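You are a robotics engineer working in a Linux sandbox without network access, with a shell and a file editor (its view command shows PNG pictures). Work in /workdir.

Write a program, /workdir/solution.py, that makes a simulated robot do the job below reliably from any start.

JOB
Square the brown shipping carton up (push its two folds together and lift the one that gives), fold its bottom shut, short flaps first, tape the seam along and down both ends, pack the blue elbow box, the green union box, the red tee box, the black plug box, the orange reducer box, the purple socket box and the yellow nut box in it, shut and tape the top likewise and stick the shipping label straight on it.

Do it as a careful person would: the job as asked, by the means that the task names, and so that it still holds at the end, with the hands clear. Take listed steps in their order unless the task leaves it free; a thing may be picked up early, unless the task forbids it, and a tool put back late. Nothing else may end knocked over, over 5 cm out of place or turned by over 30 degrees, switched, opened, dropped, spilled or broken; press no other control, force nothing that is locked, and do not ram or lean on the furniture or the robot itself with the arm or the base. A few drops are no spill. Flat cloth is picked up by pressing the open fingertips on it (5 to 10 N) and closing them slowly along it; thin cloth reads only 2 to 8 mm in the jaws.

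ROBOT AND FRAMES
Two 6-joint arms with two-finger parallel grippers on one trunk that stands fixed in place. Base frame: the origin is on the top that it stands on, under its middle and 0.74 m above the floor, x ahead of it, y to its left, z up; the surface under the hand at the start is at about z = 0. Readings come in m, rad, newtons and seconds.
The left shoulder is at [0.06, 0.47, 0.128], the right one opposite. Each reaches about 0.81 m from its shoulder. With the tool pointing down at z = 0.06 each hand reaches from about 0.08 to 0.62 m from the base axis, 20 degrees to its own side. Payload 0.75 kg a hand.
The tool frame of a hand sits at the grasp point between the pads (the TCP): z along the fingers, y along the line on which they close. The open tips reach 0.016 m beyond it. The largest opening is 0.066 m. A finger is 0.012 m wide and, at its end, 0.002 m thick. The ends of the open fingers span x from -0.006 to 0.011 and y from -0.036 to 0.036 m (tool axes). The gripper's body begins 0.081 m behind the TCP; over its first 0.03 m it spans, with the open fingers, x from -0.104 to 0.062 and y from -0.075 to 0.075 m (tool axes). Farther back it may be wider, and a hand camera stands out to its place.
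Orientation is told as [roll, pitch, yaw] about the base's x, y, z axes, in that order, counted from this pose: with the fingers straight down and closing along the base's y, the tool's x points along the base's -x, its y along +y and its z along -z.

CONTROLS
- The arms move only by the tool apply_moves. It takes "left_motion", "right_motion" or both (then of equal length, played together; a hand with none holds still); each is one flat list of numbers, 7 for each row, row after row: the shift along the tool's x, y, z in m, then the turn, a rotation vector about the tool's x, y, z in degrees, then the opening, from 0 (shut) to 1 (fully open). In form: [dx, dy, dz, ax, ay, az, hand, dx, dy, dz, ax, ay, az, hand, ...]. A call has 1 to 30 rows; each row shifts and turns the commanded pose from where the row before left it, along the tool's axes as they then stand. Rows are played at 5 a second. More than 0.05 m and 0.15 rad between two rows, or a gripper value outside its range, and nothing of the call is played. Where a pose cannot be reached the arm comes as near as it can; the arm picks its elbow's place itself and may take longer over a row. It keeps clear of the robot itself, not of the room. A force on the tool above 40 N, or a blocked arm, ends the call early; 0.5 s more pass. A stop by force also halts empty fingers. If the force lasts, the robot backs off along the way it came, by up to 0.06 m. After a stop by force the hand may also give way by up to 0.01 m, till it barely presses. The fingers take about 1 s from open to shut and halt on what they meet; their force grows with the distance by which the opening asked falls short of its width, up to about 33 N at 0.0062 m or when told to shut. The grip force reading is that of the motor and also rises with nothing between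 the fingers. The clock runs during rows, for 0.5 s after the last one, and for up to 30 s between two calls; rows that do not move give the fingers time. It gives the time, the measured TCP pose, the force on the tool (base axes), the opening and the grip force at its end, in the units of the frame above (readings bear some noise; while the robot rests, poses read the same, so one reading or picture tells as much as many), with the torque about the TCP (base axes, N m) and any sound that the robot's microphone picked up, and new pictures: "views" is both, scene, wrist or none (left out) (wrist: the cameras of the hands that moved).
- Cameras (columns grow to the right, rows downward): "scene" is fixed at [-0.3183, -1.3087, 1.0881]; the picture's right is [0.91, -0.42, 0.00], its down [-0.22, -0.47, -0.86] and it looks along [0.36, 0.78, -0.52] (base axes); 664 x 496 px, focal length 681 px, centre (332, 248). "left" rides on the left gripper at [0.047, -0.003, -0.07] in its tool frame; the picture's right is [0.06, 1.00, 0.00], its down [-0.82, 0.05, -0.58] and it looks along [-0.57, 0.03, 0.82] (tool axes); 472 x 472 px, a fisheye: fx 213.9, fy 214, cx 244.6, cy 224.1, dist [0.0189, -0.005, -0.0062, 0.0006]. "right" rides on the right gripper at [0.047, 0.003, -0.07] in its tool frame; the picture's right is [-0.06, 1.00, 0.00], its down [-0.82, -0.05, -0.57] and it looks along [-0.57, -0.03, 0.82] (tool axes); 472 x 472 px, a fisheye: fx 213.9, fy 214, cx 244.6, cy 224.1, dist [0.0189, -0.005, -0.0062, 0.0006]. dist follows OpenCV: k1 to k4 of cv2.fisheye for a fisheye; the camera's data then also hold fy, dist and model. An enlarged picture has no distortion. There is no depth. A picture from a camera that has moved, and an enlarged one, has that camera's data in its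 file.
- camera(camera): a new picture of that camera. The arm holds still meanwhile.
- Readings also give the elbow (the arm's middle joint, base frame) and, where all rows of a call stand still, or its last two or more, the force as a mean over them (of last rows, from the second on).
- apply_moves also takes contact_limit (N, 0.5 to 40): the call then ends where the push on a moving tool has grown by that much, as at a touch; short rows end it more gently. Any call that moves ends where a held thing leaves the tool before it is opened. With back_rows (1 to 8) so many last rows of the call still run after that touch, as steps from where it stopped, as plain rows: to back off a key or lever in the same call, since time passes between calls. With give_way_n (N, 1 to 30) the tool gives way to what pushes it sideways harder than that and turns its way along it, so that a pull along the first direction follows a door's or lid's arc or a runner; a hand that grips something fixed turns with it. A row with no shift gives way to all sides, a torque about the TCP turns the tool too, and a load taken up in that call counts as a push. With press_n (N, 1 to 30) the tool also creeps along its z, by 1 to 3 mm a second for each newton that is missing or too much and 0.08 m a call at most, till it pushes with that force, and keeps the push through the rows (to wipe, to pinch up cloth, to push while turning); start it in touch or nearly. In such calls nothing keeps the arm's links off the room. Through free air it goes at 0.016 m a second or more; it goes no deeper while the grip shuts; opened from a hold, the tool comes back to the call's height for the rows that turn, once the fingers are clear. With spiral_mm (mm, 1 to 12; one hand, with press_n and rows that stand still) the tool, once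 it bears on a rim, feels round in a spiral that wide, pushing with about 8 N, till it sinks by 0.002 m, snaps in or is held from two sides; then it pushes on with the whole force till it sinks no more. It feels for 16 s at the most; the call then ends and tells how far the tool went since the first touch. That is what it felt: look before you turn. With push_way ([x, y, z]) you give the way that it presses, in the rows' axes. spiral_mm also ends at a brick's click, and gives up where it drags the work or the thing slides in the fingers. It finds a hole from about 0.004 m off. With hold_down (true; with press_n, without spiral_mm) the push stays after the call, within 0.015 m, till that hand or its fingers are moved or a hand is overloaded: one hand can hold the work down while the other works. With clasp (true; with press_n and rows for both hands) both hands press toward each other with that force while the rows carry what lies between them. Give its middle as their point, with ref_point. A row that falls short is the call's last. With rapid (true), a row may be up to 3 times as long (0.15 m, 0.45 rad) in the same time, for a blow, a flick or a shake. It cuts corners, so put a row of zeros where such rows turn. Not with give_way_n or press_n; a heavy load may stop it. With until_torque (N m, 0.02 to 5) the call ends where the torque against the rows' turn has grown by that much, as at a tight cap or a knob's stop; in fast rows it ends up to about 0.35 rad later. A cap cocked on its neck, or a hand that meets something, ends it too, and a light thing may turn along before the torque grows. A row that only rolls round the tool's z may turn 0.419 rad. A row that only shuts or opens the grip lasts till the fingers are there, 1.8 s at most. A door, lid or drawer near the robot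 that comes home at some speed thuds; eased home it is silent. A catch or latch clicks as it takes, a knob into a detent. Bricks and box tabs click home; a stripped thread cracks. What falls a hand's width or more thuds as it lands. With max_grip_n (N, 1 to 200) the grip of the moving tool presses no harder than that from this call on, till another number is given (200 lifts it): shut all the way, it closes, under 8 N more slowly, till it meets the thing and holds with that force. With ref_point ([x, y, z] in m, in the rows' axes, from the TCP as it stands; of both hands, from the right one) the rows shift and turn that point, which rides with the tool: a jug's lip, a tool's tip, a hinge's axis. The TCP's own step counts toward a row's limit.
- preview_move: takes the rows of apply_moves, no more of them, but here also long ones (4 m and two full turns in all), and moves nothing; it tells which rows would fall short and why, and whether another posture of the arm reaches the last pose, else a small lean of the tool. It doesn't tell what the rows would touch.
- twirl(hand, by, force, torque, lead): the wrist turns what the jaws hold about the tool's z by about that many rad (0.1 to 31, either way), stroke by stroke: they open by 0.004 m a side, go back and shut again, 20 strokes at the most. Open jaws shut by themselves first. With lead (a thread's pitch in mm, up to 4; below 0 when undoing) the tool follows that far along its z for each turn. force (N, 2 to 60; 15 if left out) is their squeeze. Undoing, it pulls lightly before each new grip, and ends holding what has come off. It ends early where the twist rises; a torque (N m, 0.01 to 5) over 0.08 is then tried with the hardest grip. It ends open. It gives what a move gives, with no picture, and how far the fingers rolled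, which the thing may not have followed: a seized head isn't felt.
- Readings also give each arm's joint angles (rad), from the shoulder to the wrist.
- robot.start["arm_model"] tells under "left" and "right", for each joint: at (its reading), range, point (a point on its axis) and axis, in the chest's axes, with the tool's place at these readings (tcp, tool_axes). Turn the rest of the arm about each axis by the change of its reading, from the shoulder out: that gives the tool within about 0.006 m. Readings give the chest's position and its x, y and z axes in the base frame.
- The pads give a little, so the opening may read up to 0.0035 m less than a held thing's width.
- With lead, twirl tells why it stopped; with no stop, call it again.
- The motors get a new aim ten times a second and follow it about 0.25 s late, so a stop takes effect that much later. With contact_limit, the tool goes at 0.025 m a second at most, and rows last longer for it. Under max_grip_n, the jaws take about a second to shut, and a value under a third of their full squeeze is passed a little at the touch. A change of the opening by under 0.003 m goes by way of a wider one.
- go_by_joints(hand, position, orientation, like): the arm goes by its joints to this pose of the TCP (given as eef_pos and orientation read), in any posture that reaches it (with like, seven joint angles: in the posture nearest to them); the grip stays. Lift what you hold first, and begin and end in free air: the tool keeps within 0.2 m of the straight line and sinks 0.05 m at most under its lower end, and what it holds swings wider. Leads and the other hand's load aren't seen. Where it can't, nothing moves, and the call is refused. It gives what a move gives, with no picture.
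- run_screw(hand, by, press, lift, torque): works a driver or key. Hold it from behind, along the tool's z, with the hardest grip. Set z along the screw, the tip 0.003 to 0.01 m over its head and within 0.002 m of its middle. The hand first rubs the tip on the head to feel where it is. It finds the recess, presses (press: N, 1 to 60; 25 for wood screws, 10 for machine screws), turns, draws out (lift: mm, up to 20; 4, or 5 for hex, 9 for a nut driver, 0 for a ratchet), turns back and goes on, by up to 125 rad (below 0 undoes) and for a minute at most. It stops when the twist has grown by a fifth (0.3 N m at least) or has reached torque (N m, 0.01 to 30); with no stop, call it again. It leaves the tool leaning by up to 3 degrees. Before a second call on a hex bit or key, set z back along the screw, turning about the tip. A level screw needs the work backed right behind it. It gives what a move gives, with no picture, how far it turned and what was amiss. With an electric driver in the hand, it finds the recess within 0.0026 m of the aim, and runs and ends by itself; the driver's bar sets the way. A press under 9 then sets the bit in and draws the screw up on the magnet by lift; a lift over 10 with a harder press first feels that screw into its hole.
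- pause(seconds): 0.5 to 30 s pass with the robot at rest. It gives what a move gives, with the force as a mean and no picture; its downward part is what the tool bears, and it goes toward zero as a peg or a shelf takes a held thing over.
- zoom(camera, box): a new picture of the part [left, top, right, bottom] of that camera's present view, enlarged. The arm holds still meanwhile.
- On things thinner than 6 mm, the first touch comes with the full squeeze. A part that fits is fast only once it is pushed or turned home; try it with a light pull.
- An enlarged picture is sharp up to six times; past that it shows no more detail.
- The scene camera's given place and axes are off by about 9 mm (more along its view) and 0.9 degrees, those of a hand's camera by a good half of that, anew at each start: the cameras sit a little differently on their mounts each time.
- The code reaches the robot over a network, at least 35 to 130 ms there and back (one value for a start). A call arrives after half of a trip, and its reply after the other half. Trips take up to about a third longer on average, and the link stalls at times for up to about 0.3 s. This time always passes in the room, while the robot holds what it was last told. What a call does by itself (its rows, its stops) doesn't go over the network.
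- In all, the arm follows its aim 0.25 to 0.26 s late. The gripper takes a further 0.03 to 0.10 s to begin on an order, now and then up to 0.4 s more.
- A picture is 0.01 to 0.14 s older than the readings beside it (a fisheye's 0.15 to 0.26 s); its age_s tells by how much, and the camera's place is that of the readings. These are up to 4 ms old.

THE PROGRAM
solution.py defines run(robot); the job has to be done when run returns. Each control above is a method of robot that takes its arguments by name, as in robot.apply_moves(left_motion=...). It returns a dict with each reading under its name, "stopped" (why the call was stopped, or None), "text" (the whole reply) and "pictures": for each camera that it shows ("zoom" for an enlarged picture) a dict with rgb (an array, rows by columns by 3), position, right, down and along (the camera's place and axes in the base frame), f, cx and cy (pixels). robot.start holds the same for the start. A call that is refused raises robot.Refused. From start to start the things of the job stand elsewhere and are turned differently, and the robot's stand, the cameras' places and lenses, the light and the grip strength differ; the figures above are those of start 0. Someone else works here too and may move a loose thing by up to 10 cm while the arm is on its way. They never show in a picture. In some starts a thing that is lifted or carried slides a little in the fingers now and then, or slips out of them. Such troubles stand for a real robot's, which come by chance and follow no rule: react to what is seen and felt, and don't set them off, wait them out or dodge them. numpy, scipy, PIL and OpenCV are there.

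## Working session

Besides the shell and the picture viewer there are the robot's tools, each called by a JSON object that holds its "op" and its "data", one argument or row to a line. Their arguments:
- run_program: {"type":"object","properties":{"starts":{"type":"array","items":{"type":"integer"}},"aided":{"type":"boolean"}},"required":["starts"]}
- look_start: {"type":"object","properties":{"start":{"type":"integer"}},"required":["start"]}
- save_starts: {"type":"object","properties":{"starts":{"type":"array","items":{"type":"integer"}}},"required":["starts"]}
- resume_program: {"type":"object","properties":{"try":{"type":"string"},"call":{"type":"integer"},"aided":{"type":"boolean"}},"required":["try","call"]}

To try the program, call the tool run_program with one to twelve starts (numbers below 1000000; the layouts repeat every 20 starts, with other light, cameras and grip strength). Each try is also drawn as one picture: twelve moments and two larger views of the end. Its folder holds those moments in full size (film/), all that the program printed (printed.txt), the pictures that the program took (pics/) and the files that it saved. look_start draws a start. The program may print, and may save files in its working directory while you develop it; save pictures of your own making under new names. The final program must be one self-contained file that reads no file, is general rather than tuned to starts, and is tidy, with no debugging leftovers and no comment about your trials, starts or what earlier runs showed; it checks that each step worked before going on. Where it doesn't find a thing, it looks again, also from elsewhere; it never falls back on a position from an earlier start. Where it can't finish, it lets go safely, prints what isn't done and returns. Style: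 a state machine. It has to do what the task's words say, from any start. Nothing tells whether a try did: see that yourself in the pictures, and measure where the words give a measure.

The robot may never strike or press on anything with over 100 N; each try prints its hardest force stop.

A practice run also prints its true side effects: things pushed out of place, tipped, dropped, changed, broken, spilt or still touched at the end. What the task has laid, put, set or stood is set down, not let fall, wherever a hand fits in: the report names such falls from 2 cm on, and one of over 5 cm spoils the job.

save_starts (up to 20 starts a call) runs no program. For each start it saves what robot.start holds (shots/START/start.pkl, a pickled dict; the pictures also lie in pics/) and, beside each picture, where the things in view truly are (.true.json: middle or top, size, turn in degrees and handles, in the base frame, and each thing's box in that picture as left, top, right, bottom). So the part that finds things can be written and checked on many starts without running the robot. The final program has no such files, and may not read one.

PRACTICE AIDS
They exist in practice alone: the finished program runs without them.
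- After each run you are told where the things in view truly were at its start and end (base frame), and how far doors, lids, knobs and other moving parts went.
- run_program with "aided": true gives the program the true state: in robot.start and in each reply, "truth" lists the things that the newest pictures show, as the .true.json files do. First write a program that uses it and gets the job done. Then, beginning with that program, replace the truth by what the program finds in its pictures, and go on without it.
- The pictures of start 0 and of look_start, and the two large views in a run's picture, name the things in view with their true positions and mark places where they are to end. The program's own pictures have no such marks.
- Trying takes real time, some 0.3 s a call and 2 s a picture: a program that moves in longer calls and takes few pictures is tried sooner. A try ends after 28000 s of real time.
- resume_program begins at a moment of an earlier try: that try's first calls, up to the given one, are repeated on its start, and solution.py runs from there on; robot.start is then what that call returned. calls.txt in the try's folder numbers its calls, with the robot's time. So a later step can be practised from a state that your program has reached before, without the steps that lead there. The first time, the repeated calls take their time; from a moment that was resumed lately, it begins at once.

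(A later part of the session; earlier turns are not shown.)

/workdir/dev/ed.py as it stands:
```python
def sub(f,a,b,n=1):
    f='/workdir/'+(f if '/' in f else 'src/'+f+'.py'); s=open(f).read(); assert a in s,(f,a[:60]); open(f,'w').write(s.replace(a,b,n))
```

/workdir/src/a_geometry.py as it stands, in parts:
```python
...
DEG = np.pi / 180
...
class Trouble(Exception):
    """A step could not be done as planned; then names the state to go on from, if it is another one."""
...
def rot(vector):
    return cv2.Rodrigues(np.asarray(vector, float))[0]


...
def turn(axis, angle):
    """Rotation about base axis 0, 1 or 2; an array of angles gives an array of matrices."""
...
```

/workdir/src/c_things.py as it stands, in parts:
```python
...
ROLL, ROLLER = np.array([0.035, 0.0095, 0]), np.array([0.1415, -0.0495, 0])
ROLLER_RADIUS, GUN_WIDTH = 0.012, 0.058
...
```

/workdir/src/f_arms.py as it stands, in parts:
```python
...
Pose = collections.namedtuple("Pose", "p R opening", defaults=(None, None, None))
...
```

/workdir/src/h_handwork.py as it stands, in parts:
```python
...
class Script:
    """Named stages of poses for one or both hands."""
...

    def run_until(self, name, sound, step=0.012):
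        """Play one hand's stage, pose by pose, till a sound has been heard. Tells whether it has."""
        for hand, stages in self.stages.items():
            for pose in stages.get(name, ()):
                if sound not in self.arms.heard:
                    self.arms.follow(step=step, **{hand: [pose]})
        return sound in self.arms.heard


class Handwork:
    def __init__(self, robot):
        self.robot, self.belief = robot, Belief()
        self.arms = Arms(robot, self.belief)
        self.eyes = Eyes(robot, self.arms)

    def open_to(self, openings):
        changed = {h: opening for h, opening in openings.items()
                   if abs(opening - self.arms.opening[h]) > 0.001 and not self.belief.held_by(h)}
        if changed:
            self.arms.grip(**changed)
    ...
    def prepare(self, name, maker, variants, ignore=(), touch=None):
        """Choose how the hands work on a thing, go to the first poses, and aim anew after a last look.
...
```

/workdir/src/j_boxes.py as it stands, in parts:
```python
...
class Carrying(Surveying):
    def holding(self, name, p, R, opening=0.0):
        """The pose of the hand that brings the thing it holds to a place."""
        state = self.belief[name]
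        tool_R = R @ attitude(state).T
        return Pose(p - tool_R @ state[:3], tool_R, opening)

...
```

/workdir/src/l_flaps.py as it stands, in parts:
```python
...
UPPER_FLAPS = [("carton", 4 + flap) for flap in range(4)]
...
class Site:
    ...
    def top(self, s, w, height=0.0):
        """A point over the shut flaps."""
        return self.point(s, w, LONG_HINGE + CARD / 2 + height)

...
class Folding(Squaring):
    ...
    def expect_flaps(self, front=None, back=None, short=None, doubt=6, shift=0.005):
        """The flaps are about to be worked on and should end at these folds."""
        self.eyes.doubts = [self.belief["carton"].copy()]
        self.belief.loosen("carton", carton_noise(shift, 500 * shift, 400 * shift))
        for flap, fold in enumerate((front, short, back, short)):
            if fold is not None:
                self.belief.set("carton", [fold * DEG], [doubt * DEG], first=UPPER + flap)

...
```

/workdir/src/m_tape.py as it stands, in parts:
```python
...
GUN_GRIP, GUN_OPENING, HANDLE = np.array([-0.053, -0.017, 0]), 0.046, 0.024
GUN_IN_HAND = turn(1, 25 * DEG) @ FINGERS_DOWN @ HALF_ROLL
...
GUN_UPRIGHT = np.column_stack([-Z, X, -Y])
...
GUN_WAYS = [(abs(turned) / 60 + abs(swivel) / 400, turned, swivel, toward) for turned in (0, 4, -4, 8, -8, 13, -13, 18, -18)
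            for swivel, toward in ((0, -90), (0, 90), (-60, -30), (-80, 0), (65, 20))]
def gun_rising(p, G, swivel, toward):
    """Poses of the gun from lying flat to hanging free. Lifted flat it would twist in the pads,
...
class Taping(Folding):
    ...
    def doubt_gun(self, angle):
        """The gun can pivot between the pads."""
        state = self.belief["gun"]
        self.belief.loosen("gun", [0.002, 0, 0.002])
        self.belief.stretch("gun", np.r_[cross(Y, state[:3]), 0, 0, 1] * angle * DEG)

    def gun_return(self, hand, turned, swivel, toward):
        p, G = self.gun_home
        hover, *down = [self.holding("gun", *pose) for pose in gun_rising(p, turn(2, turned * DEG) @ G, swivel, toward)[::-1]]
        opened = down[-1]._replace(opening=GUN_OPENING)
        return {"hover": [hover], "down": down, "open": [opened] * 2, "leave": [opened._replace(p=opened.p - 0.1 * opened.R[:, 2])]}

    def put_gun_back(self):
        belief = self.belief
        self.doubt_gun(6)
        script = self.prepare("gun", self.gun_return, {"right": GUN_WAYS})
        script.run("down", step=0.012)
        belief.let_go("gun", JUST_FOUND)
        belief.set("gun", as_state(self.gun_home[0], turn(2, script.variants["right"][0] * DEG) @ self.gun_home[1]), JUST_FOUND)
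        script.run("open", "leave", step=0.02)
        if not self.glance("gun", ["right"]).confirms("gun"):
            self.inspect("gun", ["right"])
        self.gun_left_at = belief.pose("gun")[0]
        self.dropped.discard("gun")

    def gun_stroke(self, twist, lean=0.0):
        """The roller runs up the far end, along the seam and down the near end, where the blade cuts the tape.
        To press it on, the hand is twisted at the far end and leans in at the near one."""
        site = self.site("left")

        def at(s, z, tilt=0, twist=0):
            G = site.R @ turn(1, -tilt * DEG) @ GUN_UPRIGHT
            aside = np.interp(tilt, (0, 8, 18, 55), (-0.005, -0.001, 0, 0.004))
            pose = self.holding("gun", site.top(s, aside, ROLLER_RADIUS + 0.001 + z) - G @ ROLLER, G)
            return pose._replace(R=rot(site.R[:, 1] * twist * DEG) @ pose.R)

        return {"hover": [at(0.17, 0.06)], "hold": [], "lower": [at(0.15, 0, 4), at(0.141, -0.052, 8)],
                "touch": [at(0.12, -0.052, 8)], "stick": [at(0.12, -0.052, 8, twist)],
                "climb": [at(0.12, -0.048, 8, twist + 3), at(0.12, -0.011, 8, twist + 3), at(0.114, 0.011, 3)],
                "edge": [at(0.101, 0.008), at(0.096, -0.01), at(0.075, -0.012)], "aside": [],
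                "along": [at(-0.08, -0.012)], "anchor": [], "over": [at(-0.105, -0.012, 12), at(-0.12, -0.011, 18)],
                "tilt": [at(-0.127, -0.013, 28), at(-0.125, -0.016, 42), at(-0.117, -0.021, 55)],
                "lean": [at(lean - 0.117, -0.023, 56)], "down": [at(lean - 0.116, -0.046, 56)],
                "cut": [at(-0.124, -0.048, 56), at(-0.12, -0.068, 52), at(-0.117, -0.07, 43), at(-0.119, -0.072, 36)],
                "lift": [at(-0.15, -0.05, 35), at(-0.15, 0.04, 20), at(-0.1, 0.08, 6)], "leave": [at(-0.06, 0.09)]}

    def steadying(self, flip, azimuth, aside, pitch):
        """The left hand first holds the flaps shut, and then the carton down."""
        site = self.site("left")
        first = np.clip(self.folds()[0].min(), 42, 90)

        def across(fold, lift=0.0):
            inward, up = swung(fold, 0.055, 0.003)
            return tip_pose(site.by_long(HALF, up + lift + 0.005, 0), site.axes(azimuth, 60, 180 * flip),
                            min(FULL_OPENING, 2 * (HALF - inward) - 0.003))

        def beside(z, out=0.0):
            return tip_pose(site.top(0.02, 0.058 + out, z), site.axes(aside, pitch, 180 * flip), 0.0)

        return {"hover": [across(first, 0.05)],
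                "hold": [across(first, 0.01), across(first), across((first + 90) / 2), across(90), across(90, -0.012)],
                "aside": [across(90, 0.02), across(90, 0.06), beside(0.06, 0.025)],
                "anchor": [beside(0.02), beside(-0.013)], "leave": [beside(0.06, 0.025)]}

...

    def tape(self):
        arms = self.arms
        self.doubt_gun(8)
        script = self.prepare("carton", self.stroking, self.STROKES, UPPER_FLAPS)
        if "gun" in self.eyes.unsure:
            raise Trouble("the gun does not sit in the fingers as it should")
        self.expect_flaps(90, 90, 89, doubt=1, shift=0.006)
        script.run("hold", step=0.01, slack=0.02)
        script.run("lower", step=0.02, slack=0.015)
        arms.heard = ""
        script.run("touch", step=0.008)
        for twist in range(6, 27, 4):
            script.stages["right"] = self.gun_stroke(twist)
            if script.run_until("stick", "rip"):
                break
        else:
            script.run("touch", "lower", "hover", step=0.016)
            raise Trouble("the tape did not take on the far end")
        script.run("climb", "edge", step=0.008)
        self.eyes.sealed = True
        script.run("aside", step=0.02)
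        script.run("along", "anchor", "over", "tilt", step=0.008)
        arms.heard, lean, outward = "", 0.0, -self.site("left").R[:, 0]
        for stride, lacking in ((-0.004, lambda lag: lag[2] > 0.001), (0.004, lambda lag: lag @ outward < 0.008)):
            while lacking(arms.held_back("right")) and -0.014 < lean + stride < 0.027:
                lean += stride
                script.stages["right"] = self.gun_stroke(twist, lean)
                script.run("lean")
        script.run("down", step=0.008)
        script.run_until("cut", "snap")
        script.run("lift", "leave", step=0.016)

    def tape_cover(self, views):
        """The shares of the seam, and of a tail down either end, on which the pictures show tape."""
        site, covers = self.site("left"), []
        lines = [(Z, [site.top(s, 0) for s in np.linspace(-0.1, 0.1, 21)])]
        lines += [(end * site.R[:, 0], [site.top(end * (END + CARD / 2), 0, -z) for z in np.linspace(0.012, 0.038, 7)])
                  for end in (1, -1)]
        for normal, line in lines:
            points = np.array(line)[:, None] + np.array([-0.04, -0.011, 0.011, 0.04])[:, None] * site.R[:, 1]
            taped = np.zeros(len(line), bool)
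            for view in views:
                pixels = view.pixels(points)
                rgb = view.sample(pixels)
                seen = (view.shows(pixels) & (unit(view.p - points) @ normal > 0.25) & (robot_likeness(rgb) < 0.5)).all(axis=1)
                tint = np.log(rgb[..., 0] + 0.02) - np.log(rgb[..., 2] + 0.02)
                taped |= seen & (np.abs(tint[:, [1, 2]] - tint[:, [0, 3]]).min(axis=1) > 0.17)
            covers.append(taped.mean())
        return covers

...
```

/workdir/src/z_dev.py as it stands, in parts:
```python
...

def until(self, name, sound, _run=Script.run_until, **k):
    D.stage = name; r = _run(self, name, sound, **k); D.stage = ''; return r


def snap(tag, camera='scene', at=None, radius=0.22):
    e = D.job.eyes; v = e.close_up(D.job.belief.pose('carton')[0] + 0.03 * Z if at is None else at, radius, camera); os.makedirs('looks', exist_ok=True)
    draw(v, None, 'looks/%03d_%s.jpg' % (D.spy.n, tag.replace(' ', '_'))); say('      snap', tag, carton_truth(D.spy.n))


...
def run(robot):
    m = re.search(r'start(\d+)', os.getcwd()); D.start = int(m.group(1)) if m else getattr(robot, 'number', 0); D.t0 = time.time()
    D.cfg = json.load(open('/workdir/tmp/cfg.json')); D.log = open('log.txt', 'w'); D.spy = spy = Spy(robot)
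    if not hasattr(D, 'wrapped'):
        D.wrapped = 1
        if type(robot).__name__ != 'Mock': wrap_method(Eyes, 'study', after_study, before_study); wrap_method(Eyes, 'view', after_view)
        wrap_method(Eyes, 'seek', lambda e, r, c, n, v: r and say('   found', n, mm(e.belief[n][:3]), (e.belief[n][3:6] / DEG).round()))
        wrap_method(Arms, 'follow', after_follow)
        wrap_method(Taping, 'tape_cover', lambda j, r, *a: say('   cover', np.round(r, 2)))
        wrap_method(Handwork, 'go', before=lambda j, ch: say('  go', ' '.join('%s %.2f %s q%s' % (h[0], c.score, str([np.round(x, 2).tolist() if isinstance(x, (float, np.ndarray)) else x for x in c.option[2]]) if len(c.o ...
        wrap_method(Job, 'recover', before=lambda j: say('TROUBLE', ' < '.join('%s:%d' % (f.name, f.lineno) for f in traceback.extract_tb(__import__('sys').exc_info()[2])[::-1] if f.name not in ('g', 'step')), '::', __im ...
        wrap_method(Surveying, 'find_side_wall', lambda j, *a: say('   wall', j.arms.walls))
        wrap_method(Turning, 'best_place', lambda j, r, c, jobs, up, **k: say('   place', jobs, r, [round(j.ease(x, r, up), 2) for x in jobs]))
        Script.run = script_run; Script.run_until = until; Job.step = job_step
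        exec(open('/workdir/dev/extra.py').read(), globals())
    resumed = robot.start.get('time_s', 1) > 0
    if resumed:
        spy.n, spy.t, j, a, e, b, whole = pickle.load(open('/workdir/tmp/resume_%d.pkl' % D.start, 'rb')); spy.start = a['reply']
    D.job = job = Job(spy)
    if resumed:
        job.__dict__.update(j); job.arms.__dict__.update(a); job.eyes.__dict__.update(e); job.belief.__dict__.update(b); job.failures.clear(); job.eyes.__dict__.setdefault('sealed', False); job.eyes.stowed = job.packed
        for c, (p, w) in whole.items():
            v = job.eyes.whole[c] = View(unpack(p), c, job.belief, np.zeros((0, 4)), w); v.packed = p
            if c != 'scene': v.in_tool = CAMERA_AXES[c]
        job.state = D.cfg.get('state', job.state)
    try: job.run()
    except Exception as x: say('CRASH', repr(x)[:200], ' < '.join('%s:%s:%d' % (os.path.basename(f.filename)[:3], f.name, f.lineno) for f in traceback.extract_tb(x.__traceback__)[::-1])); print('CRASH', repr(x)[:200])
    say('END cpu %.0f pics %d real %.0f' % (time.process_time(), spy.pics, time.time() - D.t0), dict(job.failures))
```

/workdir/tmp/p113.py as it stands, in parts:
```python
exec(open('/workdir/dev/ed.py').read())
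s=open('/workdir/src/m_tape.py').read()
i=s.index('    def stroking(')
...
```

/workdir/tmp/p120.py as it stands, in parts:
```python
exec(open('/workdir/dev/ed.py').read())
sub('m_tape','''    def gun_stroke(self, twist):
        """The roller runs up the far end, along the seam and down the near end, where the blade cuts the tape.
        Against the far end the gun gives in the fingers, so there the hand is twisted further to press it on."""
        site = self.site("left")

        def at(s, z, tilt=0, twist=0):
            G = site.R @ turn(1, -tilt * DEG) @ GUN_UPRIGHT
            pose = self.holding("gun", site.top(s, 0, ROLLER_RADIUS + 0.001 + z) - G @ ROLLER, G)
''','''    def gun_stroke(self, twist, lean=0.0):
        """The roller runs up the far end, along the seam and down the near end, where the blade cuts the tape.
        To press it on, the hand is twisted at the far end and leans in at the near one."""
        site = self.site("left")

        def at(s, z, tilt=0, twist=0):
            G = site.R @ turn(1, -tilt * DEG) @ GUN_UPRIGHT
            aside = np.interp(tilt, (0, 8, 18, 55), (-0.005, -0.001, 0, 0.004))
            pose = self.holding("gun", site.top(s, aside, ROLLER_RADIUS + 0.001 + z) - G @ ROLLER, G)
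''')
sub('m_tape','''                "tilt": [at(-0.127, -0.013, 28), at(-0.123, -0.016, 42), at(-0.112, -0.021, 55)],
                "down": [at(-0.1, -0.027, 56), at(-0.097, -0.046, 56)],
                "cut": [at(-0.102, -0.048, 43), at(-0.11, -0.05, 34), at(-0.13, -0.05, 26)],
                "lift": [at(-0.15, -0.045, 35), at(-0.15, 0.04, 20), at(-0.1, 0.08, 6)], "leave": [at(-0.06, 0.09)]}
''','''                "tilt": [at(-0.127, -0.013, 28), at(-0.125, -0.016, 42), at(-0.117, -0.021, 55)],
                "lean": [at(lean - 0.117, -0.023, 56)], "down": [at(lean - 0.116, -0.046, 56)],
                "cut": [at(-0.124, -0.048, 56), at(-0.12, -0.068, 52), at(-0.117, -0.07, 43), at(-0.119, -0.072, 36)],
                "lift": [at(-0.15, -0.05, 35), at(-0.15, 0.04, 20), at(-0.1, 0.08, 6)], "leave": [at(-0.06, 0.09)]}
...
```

View /workdir/tmp/m1.png

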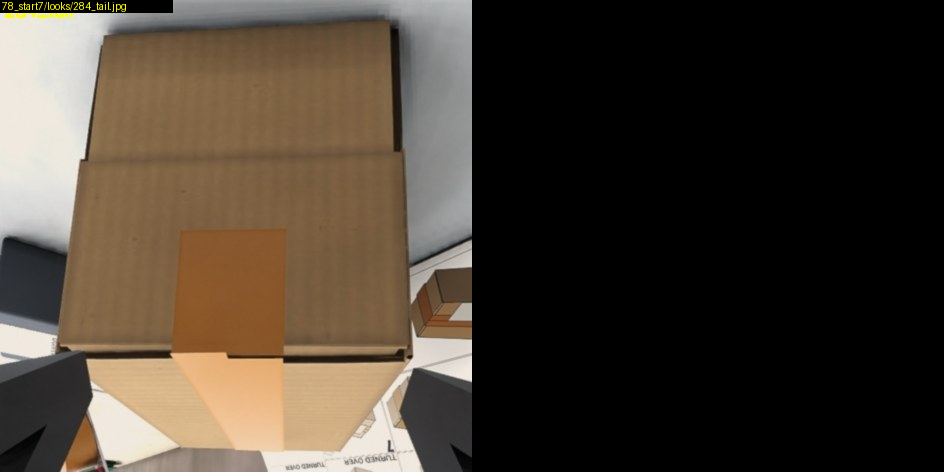

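```bash
cd /workdir && cat > tmp/p121.py <<'E'
exec(open('/workdir/dev/ed.py').read())
s=open('/workdir/src/m_tape.py').read()
a=s.index('    def gun_stroke(self'); b=s.index('    def steadying(')
s=s[:a]+'''    def gun_stroke(self, twist):
        """The roller runs up the far end, along the seam and down the near end. It hops the edges, on which it would
        catch. Against the ends the gun gives in the fingers, so there the hand is twisted further to press it on."""
        site = self.site("left")

        def at(s, z, tilt=0, twist=0, w=0.0):
            G = site.R @ turn(1, -tilt * DEG) @ GUN_UPRIGHT
            pose = self.holding("gun", site.top(s, w, ROLLER_RADIUS + 0.001 + z) - G @ ROLLER, G)
            return pose._replace(R=rot(site.R[:, 1] * twist * DEG) @ pose.R)

        def on_seam(s, tilt=0):
            return at(s, -0.01, tilt, w=-0.006)

        return {"hover": [at(0.17, 0.06)], "hold": [], "lower": [at(0.15, 0, 4), at(0.141, -0.052, 8)],
                "touch": [at(0.12, -0.052, 8)], "stick": [at(0.12, -0.052, 8, twist)],
                "climb": [at(0.12, -0.048, 8, twist + 3), at(0.12, -0.011, 8, twist + 3), at(0.114, 0.014, 3)],
                "edge": [at(0.096, 0.015), on_seam(0.093), on_seam(0.075)], "aside": [],
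                "along": [on_seam(-0.08)], "anchor": [], "over": [on_seam(-0.105, 12), on_seam(-0.12, 18)],
                "tilt": [at(-0.132, -0.008, 26), at(-0.146, -0.008, 36)],
                "meet": [at(-0.14, -0.011, 52), at(-0.122, -0.014, 52)],
                "down": [at(-0.122, -0.014, 52, -twist - 4), at(-0.122, -0.046, 52, -twist - 4)],
                "off": [at(-0.134, -0.03, 52, -twist / 2)],
                "tear": [at(-0.15, 0.04, 25), at(-0.11, 0.08, 6)], "leave": [at(-0.06, 0.09)]}

'''+s[b:]
a=s.index('    def tape(self):'); b=s.index('    def tape_cover(')
s=s[:a]+'''    def tape(self):
        """One strip. The sound of the unwinding tape tells that it has taken."""
        arms = self.arms
        self.doubt_gun(8)
        script = self.prepare("carton", self.stroking, self.STROKES, UPPER_FLAPS)
        if "gun" in self.eyes.unsure:
            raise Trouble("the gun does not sit in the fingers as it should")
        self.expect_flaps(90, 90, 89, doubt=1, shift=0.006)
        script.run("hold", step=0.01, slack=0.02)
        script.run("lower", step=0.02, slack=0.015)
        script.run("touch", step=0.008)
        for twist in range(2, 27, 4):
            script.stages["right"] = self.gun_stroke(twist)
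            if arms.hears("rip", script.run, "stick") or twist == 2 and "rip" in arms.said:
                break
        else:
            script.run("touch", "lower", "hover", step=0.016)
            raise Trouble("the tape did not take on the far end")
        script.run("climb", "edge", step=0.008)
        self.eyes.sealed = True
        script.run("aside", step=0.02)
        script.run("along", "anchor", "over", "tilt", step=0.008)
        for more in (0, 5, 10):
            script.stages["right"] = self.gun_stroke(twist + more)
            arms.heard = ""
            script.run("meet", "down", "off", step=0.008)
            if "rip" in arms.heard:
                break
        script.run("tear", "leave", step=0.016)

'''.replace('''        script.run("touch", step=0.008)
        for twist in range(2, 27, 4):
            script.stages["right"] = self.gun_stroke(twist)
            if arms.hears("rip", script.run, "stick") or twist == 2 and "rip" in arms.said:
                break
''','''        arms.heard = ""
        script.run("touch", step=0.008)
        for twist in range(6, 27, 4):
            script.stages["right"] = self.gun_stroke(twist)
            script.run("stick")
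            if "rip" in arms.heard:
                break
''')+s[b:]
a=s.index('    def gun_return(self'); b=s.index('    def put_gun_back(')
s=s[:a]+'''    def gun_return(self, hand, turned, swivel, toward):
        """The way back down. A gun that has pivoted is set on its nose, and the bench turns it straight."""
        p, G = self.gun_home[0], turn(2, turned * DEG) @ self.gun_home[1]
        if toward is None:
            nose = ROLLER - GUN_WIDTH / 2 * Z
            down = [Pose(p + G @ (nose + turn(1, droop * DEG) @ (GUN_GRIP - nose)) + 0.002 * Z, G @ GUN_IN_HAND, 0.0)
                    for droop in (75, 60, 45, 30, 15, 0)]
            hover = down[0]._replace(p=down[0].p + 0.05 * Z)
        else:
            hover, *down = [self.holding("gun", *pose) for pose in gun_rising(p, G, swivel, toward)[::-1]]
        opened = down[-1]._replace(opening=GUN_OPENING)
        return {"hover": [hover], "down": down[:1] * (8 - len(down)) + down, "open": [opened] * 2,
                "leave": [opened._replace(p=opened.p - 0.1 * opened.R[:, 2])]}

'''+s[b:]
s=s.replace('''        script = self.prepare("gun", self.gun_return, {"right": GUN_WAYS})''','''        ways = GUN_WAYS + [(1 + abs(turned) / 60, turned, 0, None) for turned in (0, 8, -8, 18, -18)]
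        script = self.prepare("gun", self.gun_return, {"right": ways})''')
open('/workdir/src/m_tape.py','w').write(s)
s=open('/workdir/src/h_handwork.py').read()
a=s.index('    def run_until('); b=s.index('\n\nclass Handwork')
open('/workdir/src/h_handwork.py','w').write(s[:a].rstrip()+'\n'+s[b:])
s=open('/workdir/src/z_dev.py').read()
a=s.index('def until(self'); b=s.index('def snap(')
open('/workdir/src/z_dev.py','w').write((s[:a]+s[b:]).replace(' Script.run_until = until;',''))
E
python3 tmp/p121.py; cat src/n_turning.py src/o_packing.py src/p_label.py
```

```text
# ---------------------------------------------------------------- moving the carton between both hands

CARTON_PARTS = [("carton", part) for part in range(12)]
WORK_PLACE, TURNING_PLACE = np.array([0.33, 0.0, -62]), np.array([0.31, -0.04, 0.23])
CLASP_BELOW, CLASP_PITCH, SQUEEZE = 0.011, 44, 0.01


class Turning(Taping):
    def clasping(self, hand, flip, slant, way):
        """The open fingertips press on both end walls and carry the carton to its place, rolling it over on the way."""
        state, goal = self.belief["carton"], self.goal_place
        first, azimuth = state[:3] - CLASP_BELOW * Z * (-1 if self.upright() else 1), state[3] / DEG
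        last = np.r_[goal[:2], ON_BOTTOM + CLASP_BELOW if way else first[2]]

        def at(middle, azimuth, pitch=CLASP_PITCH, roll=0.0, gap=-SQUEEZE):
            site = Site(np.r_[middle, azimuth * DEG], hand)
            R = rot(heading(azimuth) * slant * DEG) @ site.axes(0, pitch, roll * SIDE[hand] + 180 * flip)
            return tip_pose(site.point(-END - CARD / 2 - gap - 0.006 * np.sin(pitch * DEG), 0, 0), R, FULL_OPENING)

        def toward(low, azimuth, t, share, roll):
            return at(low + t * (TURNING_PLACE - low), azimuth + t * (-85 - azimuth), share * CLASP_PITCH, roll)

        swing, turned = ((0, 1), (0.3, 1), (0.6, 1), (1, 0.9), (1, 0.45)), 180 * way
        if way:
            carry = ([toward(first + 0.09 * Z, azimuth, t, share, 0) for t, share in swing]
                     + [at(TURNING_PLACE, -85, 0, way * roll) for roll in range(0, 181, 20)]
                     + [toward(last + 0.075 * Z, goal[2], t, share, turned) for t, share in swing[::-1]])
        else:
            carry = [at(first + t * (last - first) + 0.008 * Z, azimuth + t * wrap(goal[2] - azimuth, 360)) for t in (0, 0.5, 1)]
        return {"hover": [at(first + 0.05 * Z, azimuth, gap=0.035)], "meet": [at(first, azimuth, gap=0.02)],
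                "squeeze": [at(first, azimuth)], "carry": carry, "down": [at(last - 0.004 * Z, goal[2], roll=turned)],
                "leave": [at(last, goal[2], roll=turned, gap=0.018), at(last + 0.07 * Z, goal[2], roll=turned, gap=0.035)]}

    def carry_carton(self, ways):
        """Bring the carton to its place: rolled over by one of the ways (1, -1), or as it stands (0)."""
        belief = self.belief
        ignore = CARTON_PARTS + self.packed
        variants = self.easiest(self.clasping, [dict.fromkeys(HANDS, [
            (abs(slant) / 200, flip, slant, way) for flip in (0, 1) for slant in (0, 20, -20, 35, -35, 50, -50)]) for way in ways], ignore)
        script = self.prepare("carton", self.clasping, variants, ignore)
        script.run("meet", step=0.016, slack=0.012)
        script.run("squeeze", step=0.008)
        before = belief["carton"].copy()
        after = standing_carton(self.goal_place, True, skew=np.pi - before[SKEW])
        if ways == (0,):
            after[2], after[SKEW:] = before[2], before[SKEW:]
        belief.set("carton", after, np.r_[carton_noise(0.008, 4, 1.5, [1.5] * 4, 0.2, 0.001), np.full(4, 0.01)])
        self.eyes.doubts = [before]
        for name in set(self.packed) & set(belief.things()):
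            p, R = belief.pose(name)
            moved = turn(2, after[3] - before[3])
            belief.set(name, as_state(after[:3] + moved @ (p - before[:3]), moved @ R), JUST_FOUND)
        script.run("carry", step=0.016)
        script.run("down", "leave", step=0.012)
        self.inspect("carton")

    def upright(self):
        return bool(self.belief["carton"][2] < (ON_BOTTOM + ON_FLAPS) / 2)

    def ease(self, job, place, upright):
        """The planner's score for folding or taping with the carton at a place; -1 if it cannot be done there."""
        belief = self.belief
        with belief.supposing():
            if job == "fold":
                maker, variants, folds = self.straddling, self.STRADDLES, (0, CREASED)
            else:
                maker, variants, folds = self.stroking, self.STROKES, (SPRUNG_BACK, TUCKED)
                belief["gun"][:], belief.holder["gun"] = GUN_HELD, "right"
            belief["carton"][:] = standing_carton(place, upright, *folds)
            return self.score(maker, variants, [*UPPER_FLAPS, *BOXES], ["carton"])

    def best_place(self, jobs, upright, boxes=BOXES):
        """Where the carton stands free and suits the first of the jobs, and the others too if possible."""
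        obstacles = self.obstacles() + self.belief.solids([n for n in boxes if n not in self.packed])
        outline = np.vstack([rim(2 * END, 2 * HALF, z) for z in (0.01, 0.06)]
                            + [rim(2 * END, 2 * HALF + 2 * FLAP - 0.02, 0.11)] * upright)
        ranked = []
        for place in map(np.array, itertools.product(np.arange(0.27, 0.36, 0.02), np.arange(-0.06, 0.13, 0.02), range(-74, -49, 6))):
            gap = gaps_to(placed(outline, place), obstacles).min()
            if gap > 0.01:
                ranked.append((0.1 * norm((place - WORK_PLACE) / [0.04, 0.05, 10]) + 25 * max(0, 0.03 - gap), place))
        best = np.inf, None
        for cost, place in sorted(ranked, key=lambda r: r[0])[:70]:
            for weight, job in zip((3, 1), jobs):
                if cost < best[0]:
                    cost += weight * max(0, 0.65 - self.ease(job, place, upright))
            best = min(best, (cost, place), key=lambda r: r[0])
        if best[0] > 3:
            raise Trouble("there is no room to work on the carton")
        return best[1]

    def suit_carton_to(self, *jobs):
        """Shift the carton if the first of the jobs is hard to do where it stands."""
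        place, upright = place_of(self.belief["carton"]), self.upright()
        ease = self.ease(jobs[0], place, upright)
        if ease < 0.3:
            self.goal_place = self.best_place(jobs, upright)
            if self.ease(jobs[0], self.goal_place, upright) > ease + 0.15:
                self.carry_carton((0,))


# ---------------------------------------------------------------- packing

SLOTS = [(s, w) for w in (-0.033, 0.033) for s in (0.028, -0.028)]


class Packing(Turning):
    def in_carton(self, name):
        return name not in self.belief.holder and name not in self.eyes.unsure and self.eyes.over_carton(self.belief.pose(name)[0])

    def level_at(self, s, w):
        """The height of what lies in the carton under a box that is set down here."""
        site = self.site("left")
        points = site.point(s, w, 0) * FLAT + rim(0.03, 0.046, 1.0, 3) @ site.R.T
        solids = self.belief.solids(self.packed)
        return max([CARTON_FLOOR] + [1 - cast(point, -Z[None], solids)[0][0] for point in points if solids])

    def packing(self, hand, name, slot, lean, righted):
        """Boxes go in across the seam, with the hand's camera over the nearer long wall."""
        site, (s, w) = self.site("left"), slot
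        down = frame(-Z, np.sign(w) * site.R[:, 0])
        held = down @ attitude(self.belief[name])
        _, narrow, level = stance(held)
        level = turn(2, wrap(azimuth_of(site.R[:, 0]) - azimuth_of(level[:, narrow]), 180) * DEG) @ level
        spot = site.point(s, w, 0) * FLAT
        outward = cross(unit((spot - SHOULDER[hand]) * FLAT), Z) * DEG
        R = rot(lean * outward) @ rot(righted * rotvec(level @ held.T)) @ held
        place = self.holding(name, spot + (self.level_at(s, w) + np.abs(R[2]) @ BOX_SIZE / 2 + 0.003) * Z, R)
        opened = min(FULL_OPENING, self.arms.width(hand) + 0.012)
        hover = Pose(site.middle * FLAT + 0.235 * Z, rot((22 + lean / 2) * outward) @ place.R, 0.0)
        above = Pose(place.p * FLAT + 0.145 * Z, rot((4 + lean / 2) * outward) @ place.R, 0.0)
        return {"hover": [hover], "above": [above, Pose(place.p + 0.03 * Z, place.R, 0.0)], "down": [place],
                "open": [place._replace(opening=opened)] * 2,
                "leave": [above._replace(opening=opened), hover._replace(opening=opened)]}

    def pack_box(self, name):
        belief = self.belief
        if name not in belief.holder:
            if name in self.eyes.unsure:
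                return self.inspect(name, ["left"])
            if not self.can_grip(name):
                return self.take_box_aside(name, self.carton_plots())
            self.pick_box(name)
        levels = [self.level_at(*slot) for slot in SLOTS]
        variants = [(20 * (level - min(levels)) + 0.02 * k + lean / 30 + 0.5 * (1 - righted), name, slot, lean, righted)
                    for k, (slot, level) in enumerate(zip(SLOTS, levels)) if level < min(levels) + 0.02
                    for lean in (0, 5, 10, 15) for righted in (1, 0.5, 0)]
        belief.loosen(name, IN_HAND * [1, 0.2, 1, 0.3, 0.3, 3])
        script = self.prepare("carton", self.packing, {"left": variants}, touch=["carton", *self.packed])
        floor = self.level_at(*script.variants["left"][1])
        script.run("above", step=0.02, slack=0.012)
        script.run("down", step=0.012)
        self.set_free(name, floor)
        script.run("open", "leave", step=0.025)
        if not self.eyes.study([self.eyes.look("left")]).confirms(name):
            self.inspect(name, ["left"], pitch=80)

    def carton_plots(self):
        state = self.belief["carton"]
        return [plot(state, state[3], LENGTH + 0.14, WIDTH + 0.24)]


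# ---------------------------------------------------------------- the label

BITE, LABEL_ASIDE, DROOP = 0.016, 0.028, 38


class Labelling(Packing):
    def label_grip(self, hand, flip, slant, pitch):
        """Pinch the end of the label that stands out from the feeder, and peel it upward."""
        p, R = self.belief.pose("feeder")
        edge = p + R @ (LABEL_ON_FEEDER - LABEL_LENGTH / 2 * Y)
        tool_R = rolled(frame(heading(azimuth_of(R[:, 1]) + slant, pitch), Z), flip)

        def at(inward, up, opening):
            return tip_pose(edge + (BITE + inward) * R[:, 1] + up * Z, tool_R, opening)

        return {"hover": [at(-0.05, 0.06, 0.033)], "in": [at(-0.035, 0, 0.033), at(0, 0, 0.033)],
                "peel": [at(x, z, 0.0) for x, z in ((-0.005, 0.015), (-0.02, 0.03), (-0.04, 0.05), (-0.04, 0.09), (0, 0.15))]}

    def label_on_feeder(self, views):
        p, R = self.belief.pose("feeder")
        points = p + (LABEL_ON_FEEDER + rim(0.066, 0.1, 0, 6)) @ R.T
        return max(likeness(view.sample(view.pixels(points)[None]), "paper").mean() for view in views) > 0.6

    def pick_label(self):
        arms, belief = self.arms, self.belief
        self.inspect("feeder", ["right"])
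        variants = [(abs(slant) / 150 + abs(pitch - 25) / 60, flip, slant, pitch)
                    for flip in (0, 1) for slant in (0, -15, 15, -28, 28, -40) for pitch in (25, 33, 42)]
        script = self.prepare("feeder", self.label_grip, {"right": variants})
        script.run("in", step=0.012, slack=0.008)
        arms.grip(right=0.0)
        p, R = belief.pose("feeder")
        belief.set("label", as_state(p + R @ LABEL_ON_FEEDER, R), np.zeros(6))
        arms.hold("label", "right", IN_HAND)
        script.run("peel", step=0.008)
        if self.label_on_feeder([self.eyes.look("right")]):
            belief.let_go("label", np.zeros(6))
            belief.absent.add("label")
            raise Trouble("the label stayed on the feeder")
        belief.set("bare feeder", belief["feeder"].copy(), JUST_FOUND)
        belief.absent.add("feeder")

    def sticking(self, hand, side, flip=0, azimuth=0):
        """The right hand lays the label's free end down first; the left one presses it on from end to end."""
        site, w = self.site("left"), side * LABEL_ASIDE
        if hand == "left":
            def press(s, z):
                return tip_pose(site.top(s, w, z), site.axes(azimuth, 60, 180 * flip), 0.02)

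            return {"hover": [press(-0.085, 0.11)], "lay": [], "far": [press(-0.045, 0.025), press(-0.045, -0.006)],
                    "middle": [press(-0.045, 0.02), press(-0.005, 0.02), press(-0.005, -0.008)], "open": [], "draw": [],
                    "near": [press(-0.005, 0.025), press(0.04, 0.03), press(0.04, -0.006)],
                    "leave": [press(0.04, 0.03), press(-0.06, 0.12)]}
        flat = site.R @ turn(2, 90 * DEG)

        def at(s, z, opening=0.0):
            return self.holding("label", site.top(s + BITE - LABEL_LENGTH / 2, w, z), flat, opening)

        return {"hover": [at(0.03, 0.11)], "lay": [at(0.022, 0.07), at(0.036, 0.045), at(0.045, 0.02), at(0.047, 0.009)],
                "open": [at(0.047, 0.013, 0.016)] * 3, "draw": [at(0.07, 0.013, 0.016), at(0.1, 0.013, 0.016), at(0.14, 0.07, 0.016)]}

    def stick_label(self):
        belief = self.belief
        variants = self.easiest(self.sticking, [
            {"right": [(0.1 * (side < 0), side)],
             "left": [(abs(azimuth + 20) / 80, side, flip, azimuth) for flip in (0, 1) for azimuth in (-20, -5, -35)]}
            for side in (1, -1)], touch=["carton"])
        script = self.prepare("carton", self.sticking, variants)
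        side = script.variants["right"][0]
        script.run("lay", "far", "middle", step=0.01)
        site = self.site("left")
        belief.let_go("label", np.zeros(6))
        belief.set("label", as_state(site.top(0.006, side * LABEL_ASIDE, 0.001), site.R @ turn(2, 90 * DEG)), JUST_FOUND)
        script.run("open", "draw", step=0.008)
        script.run("near", "leave", step=0.012)
```

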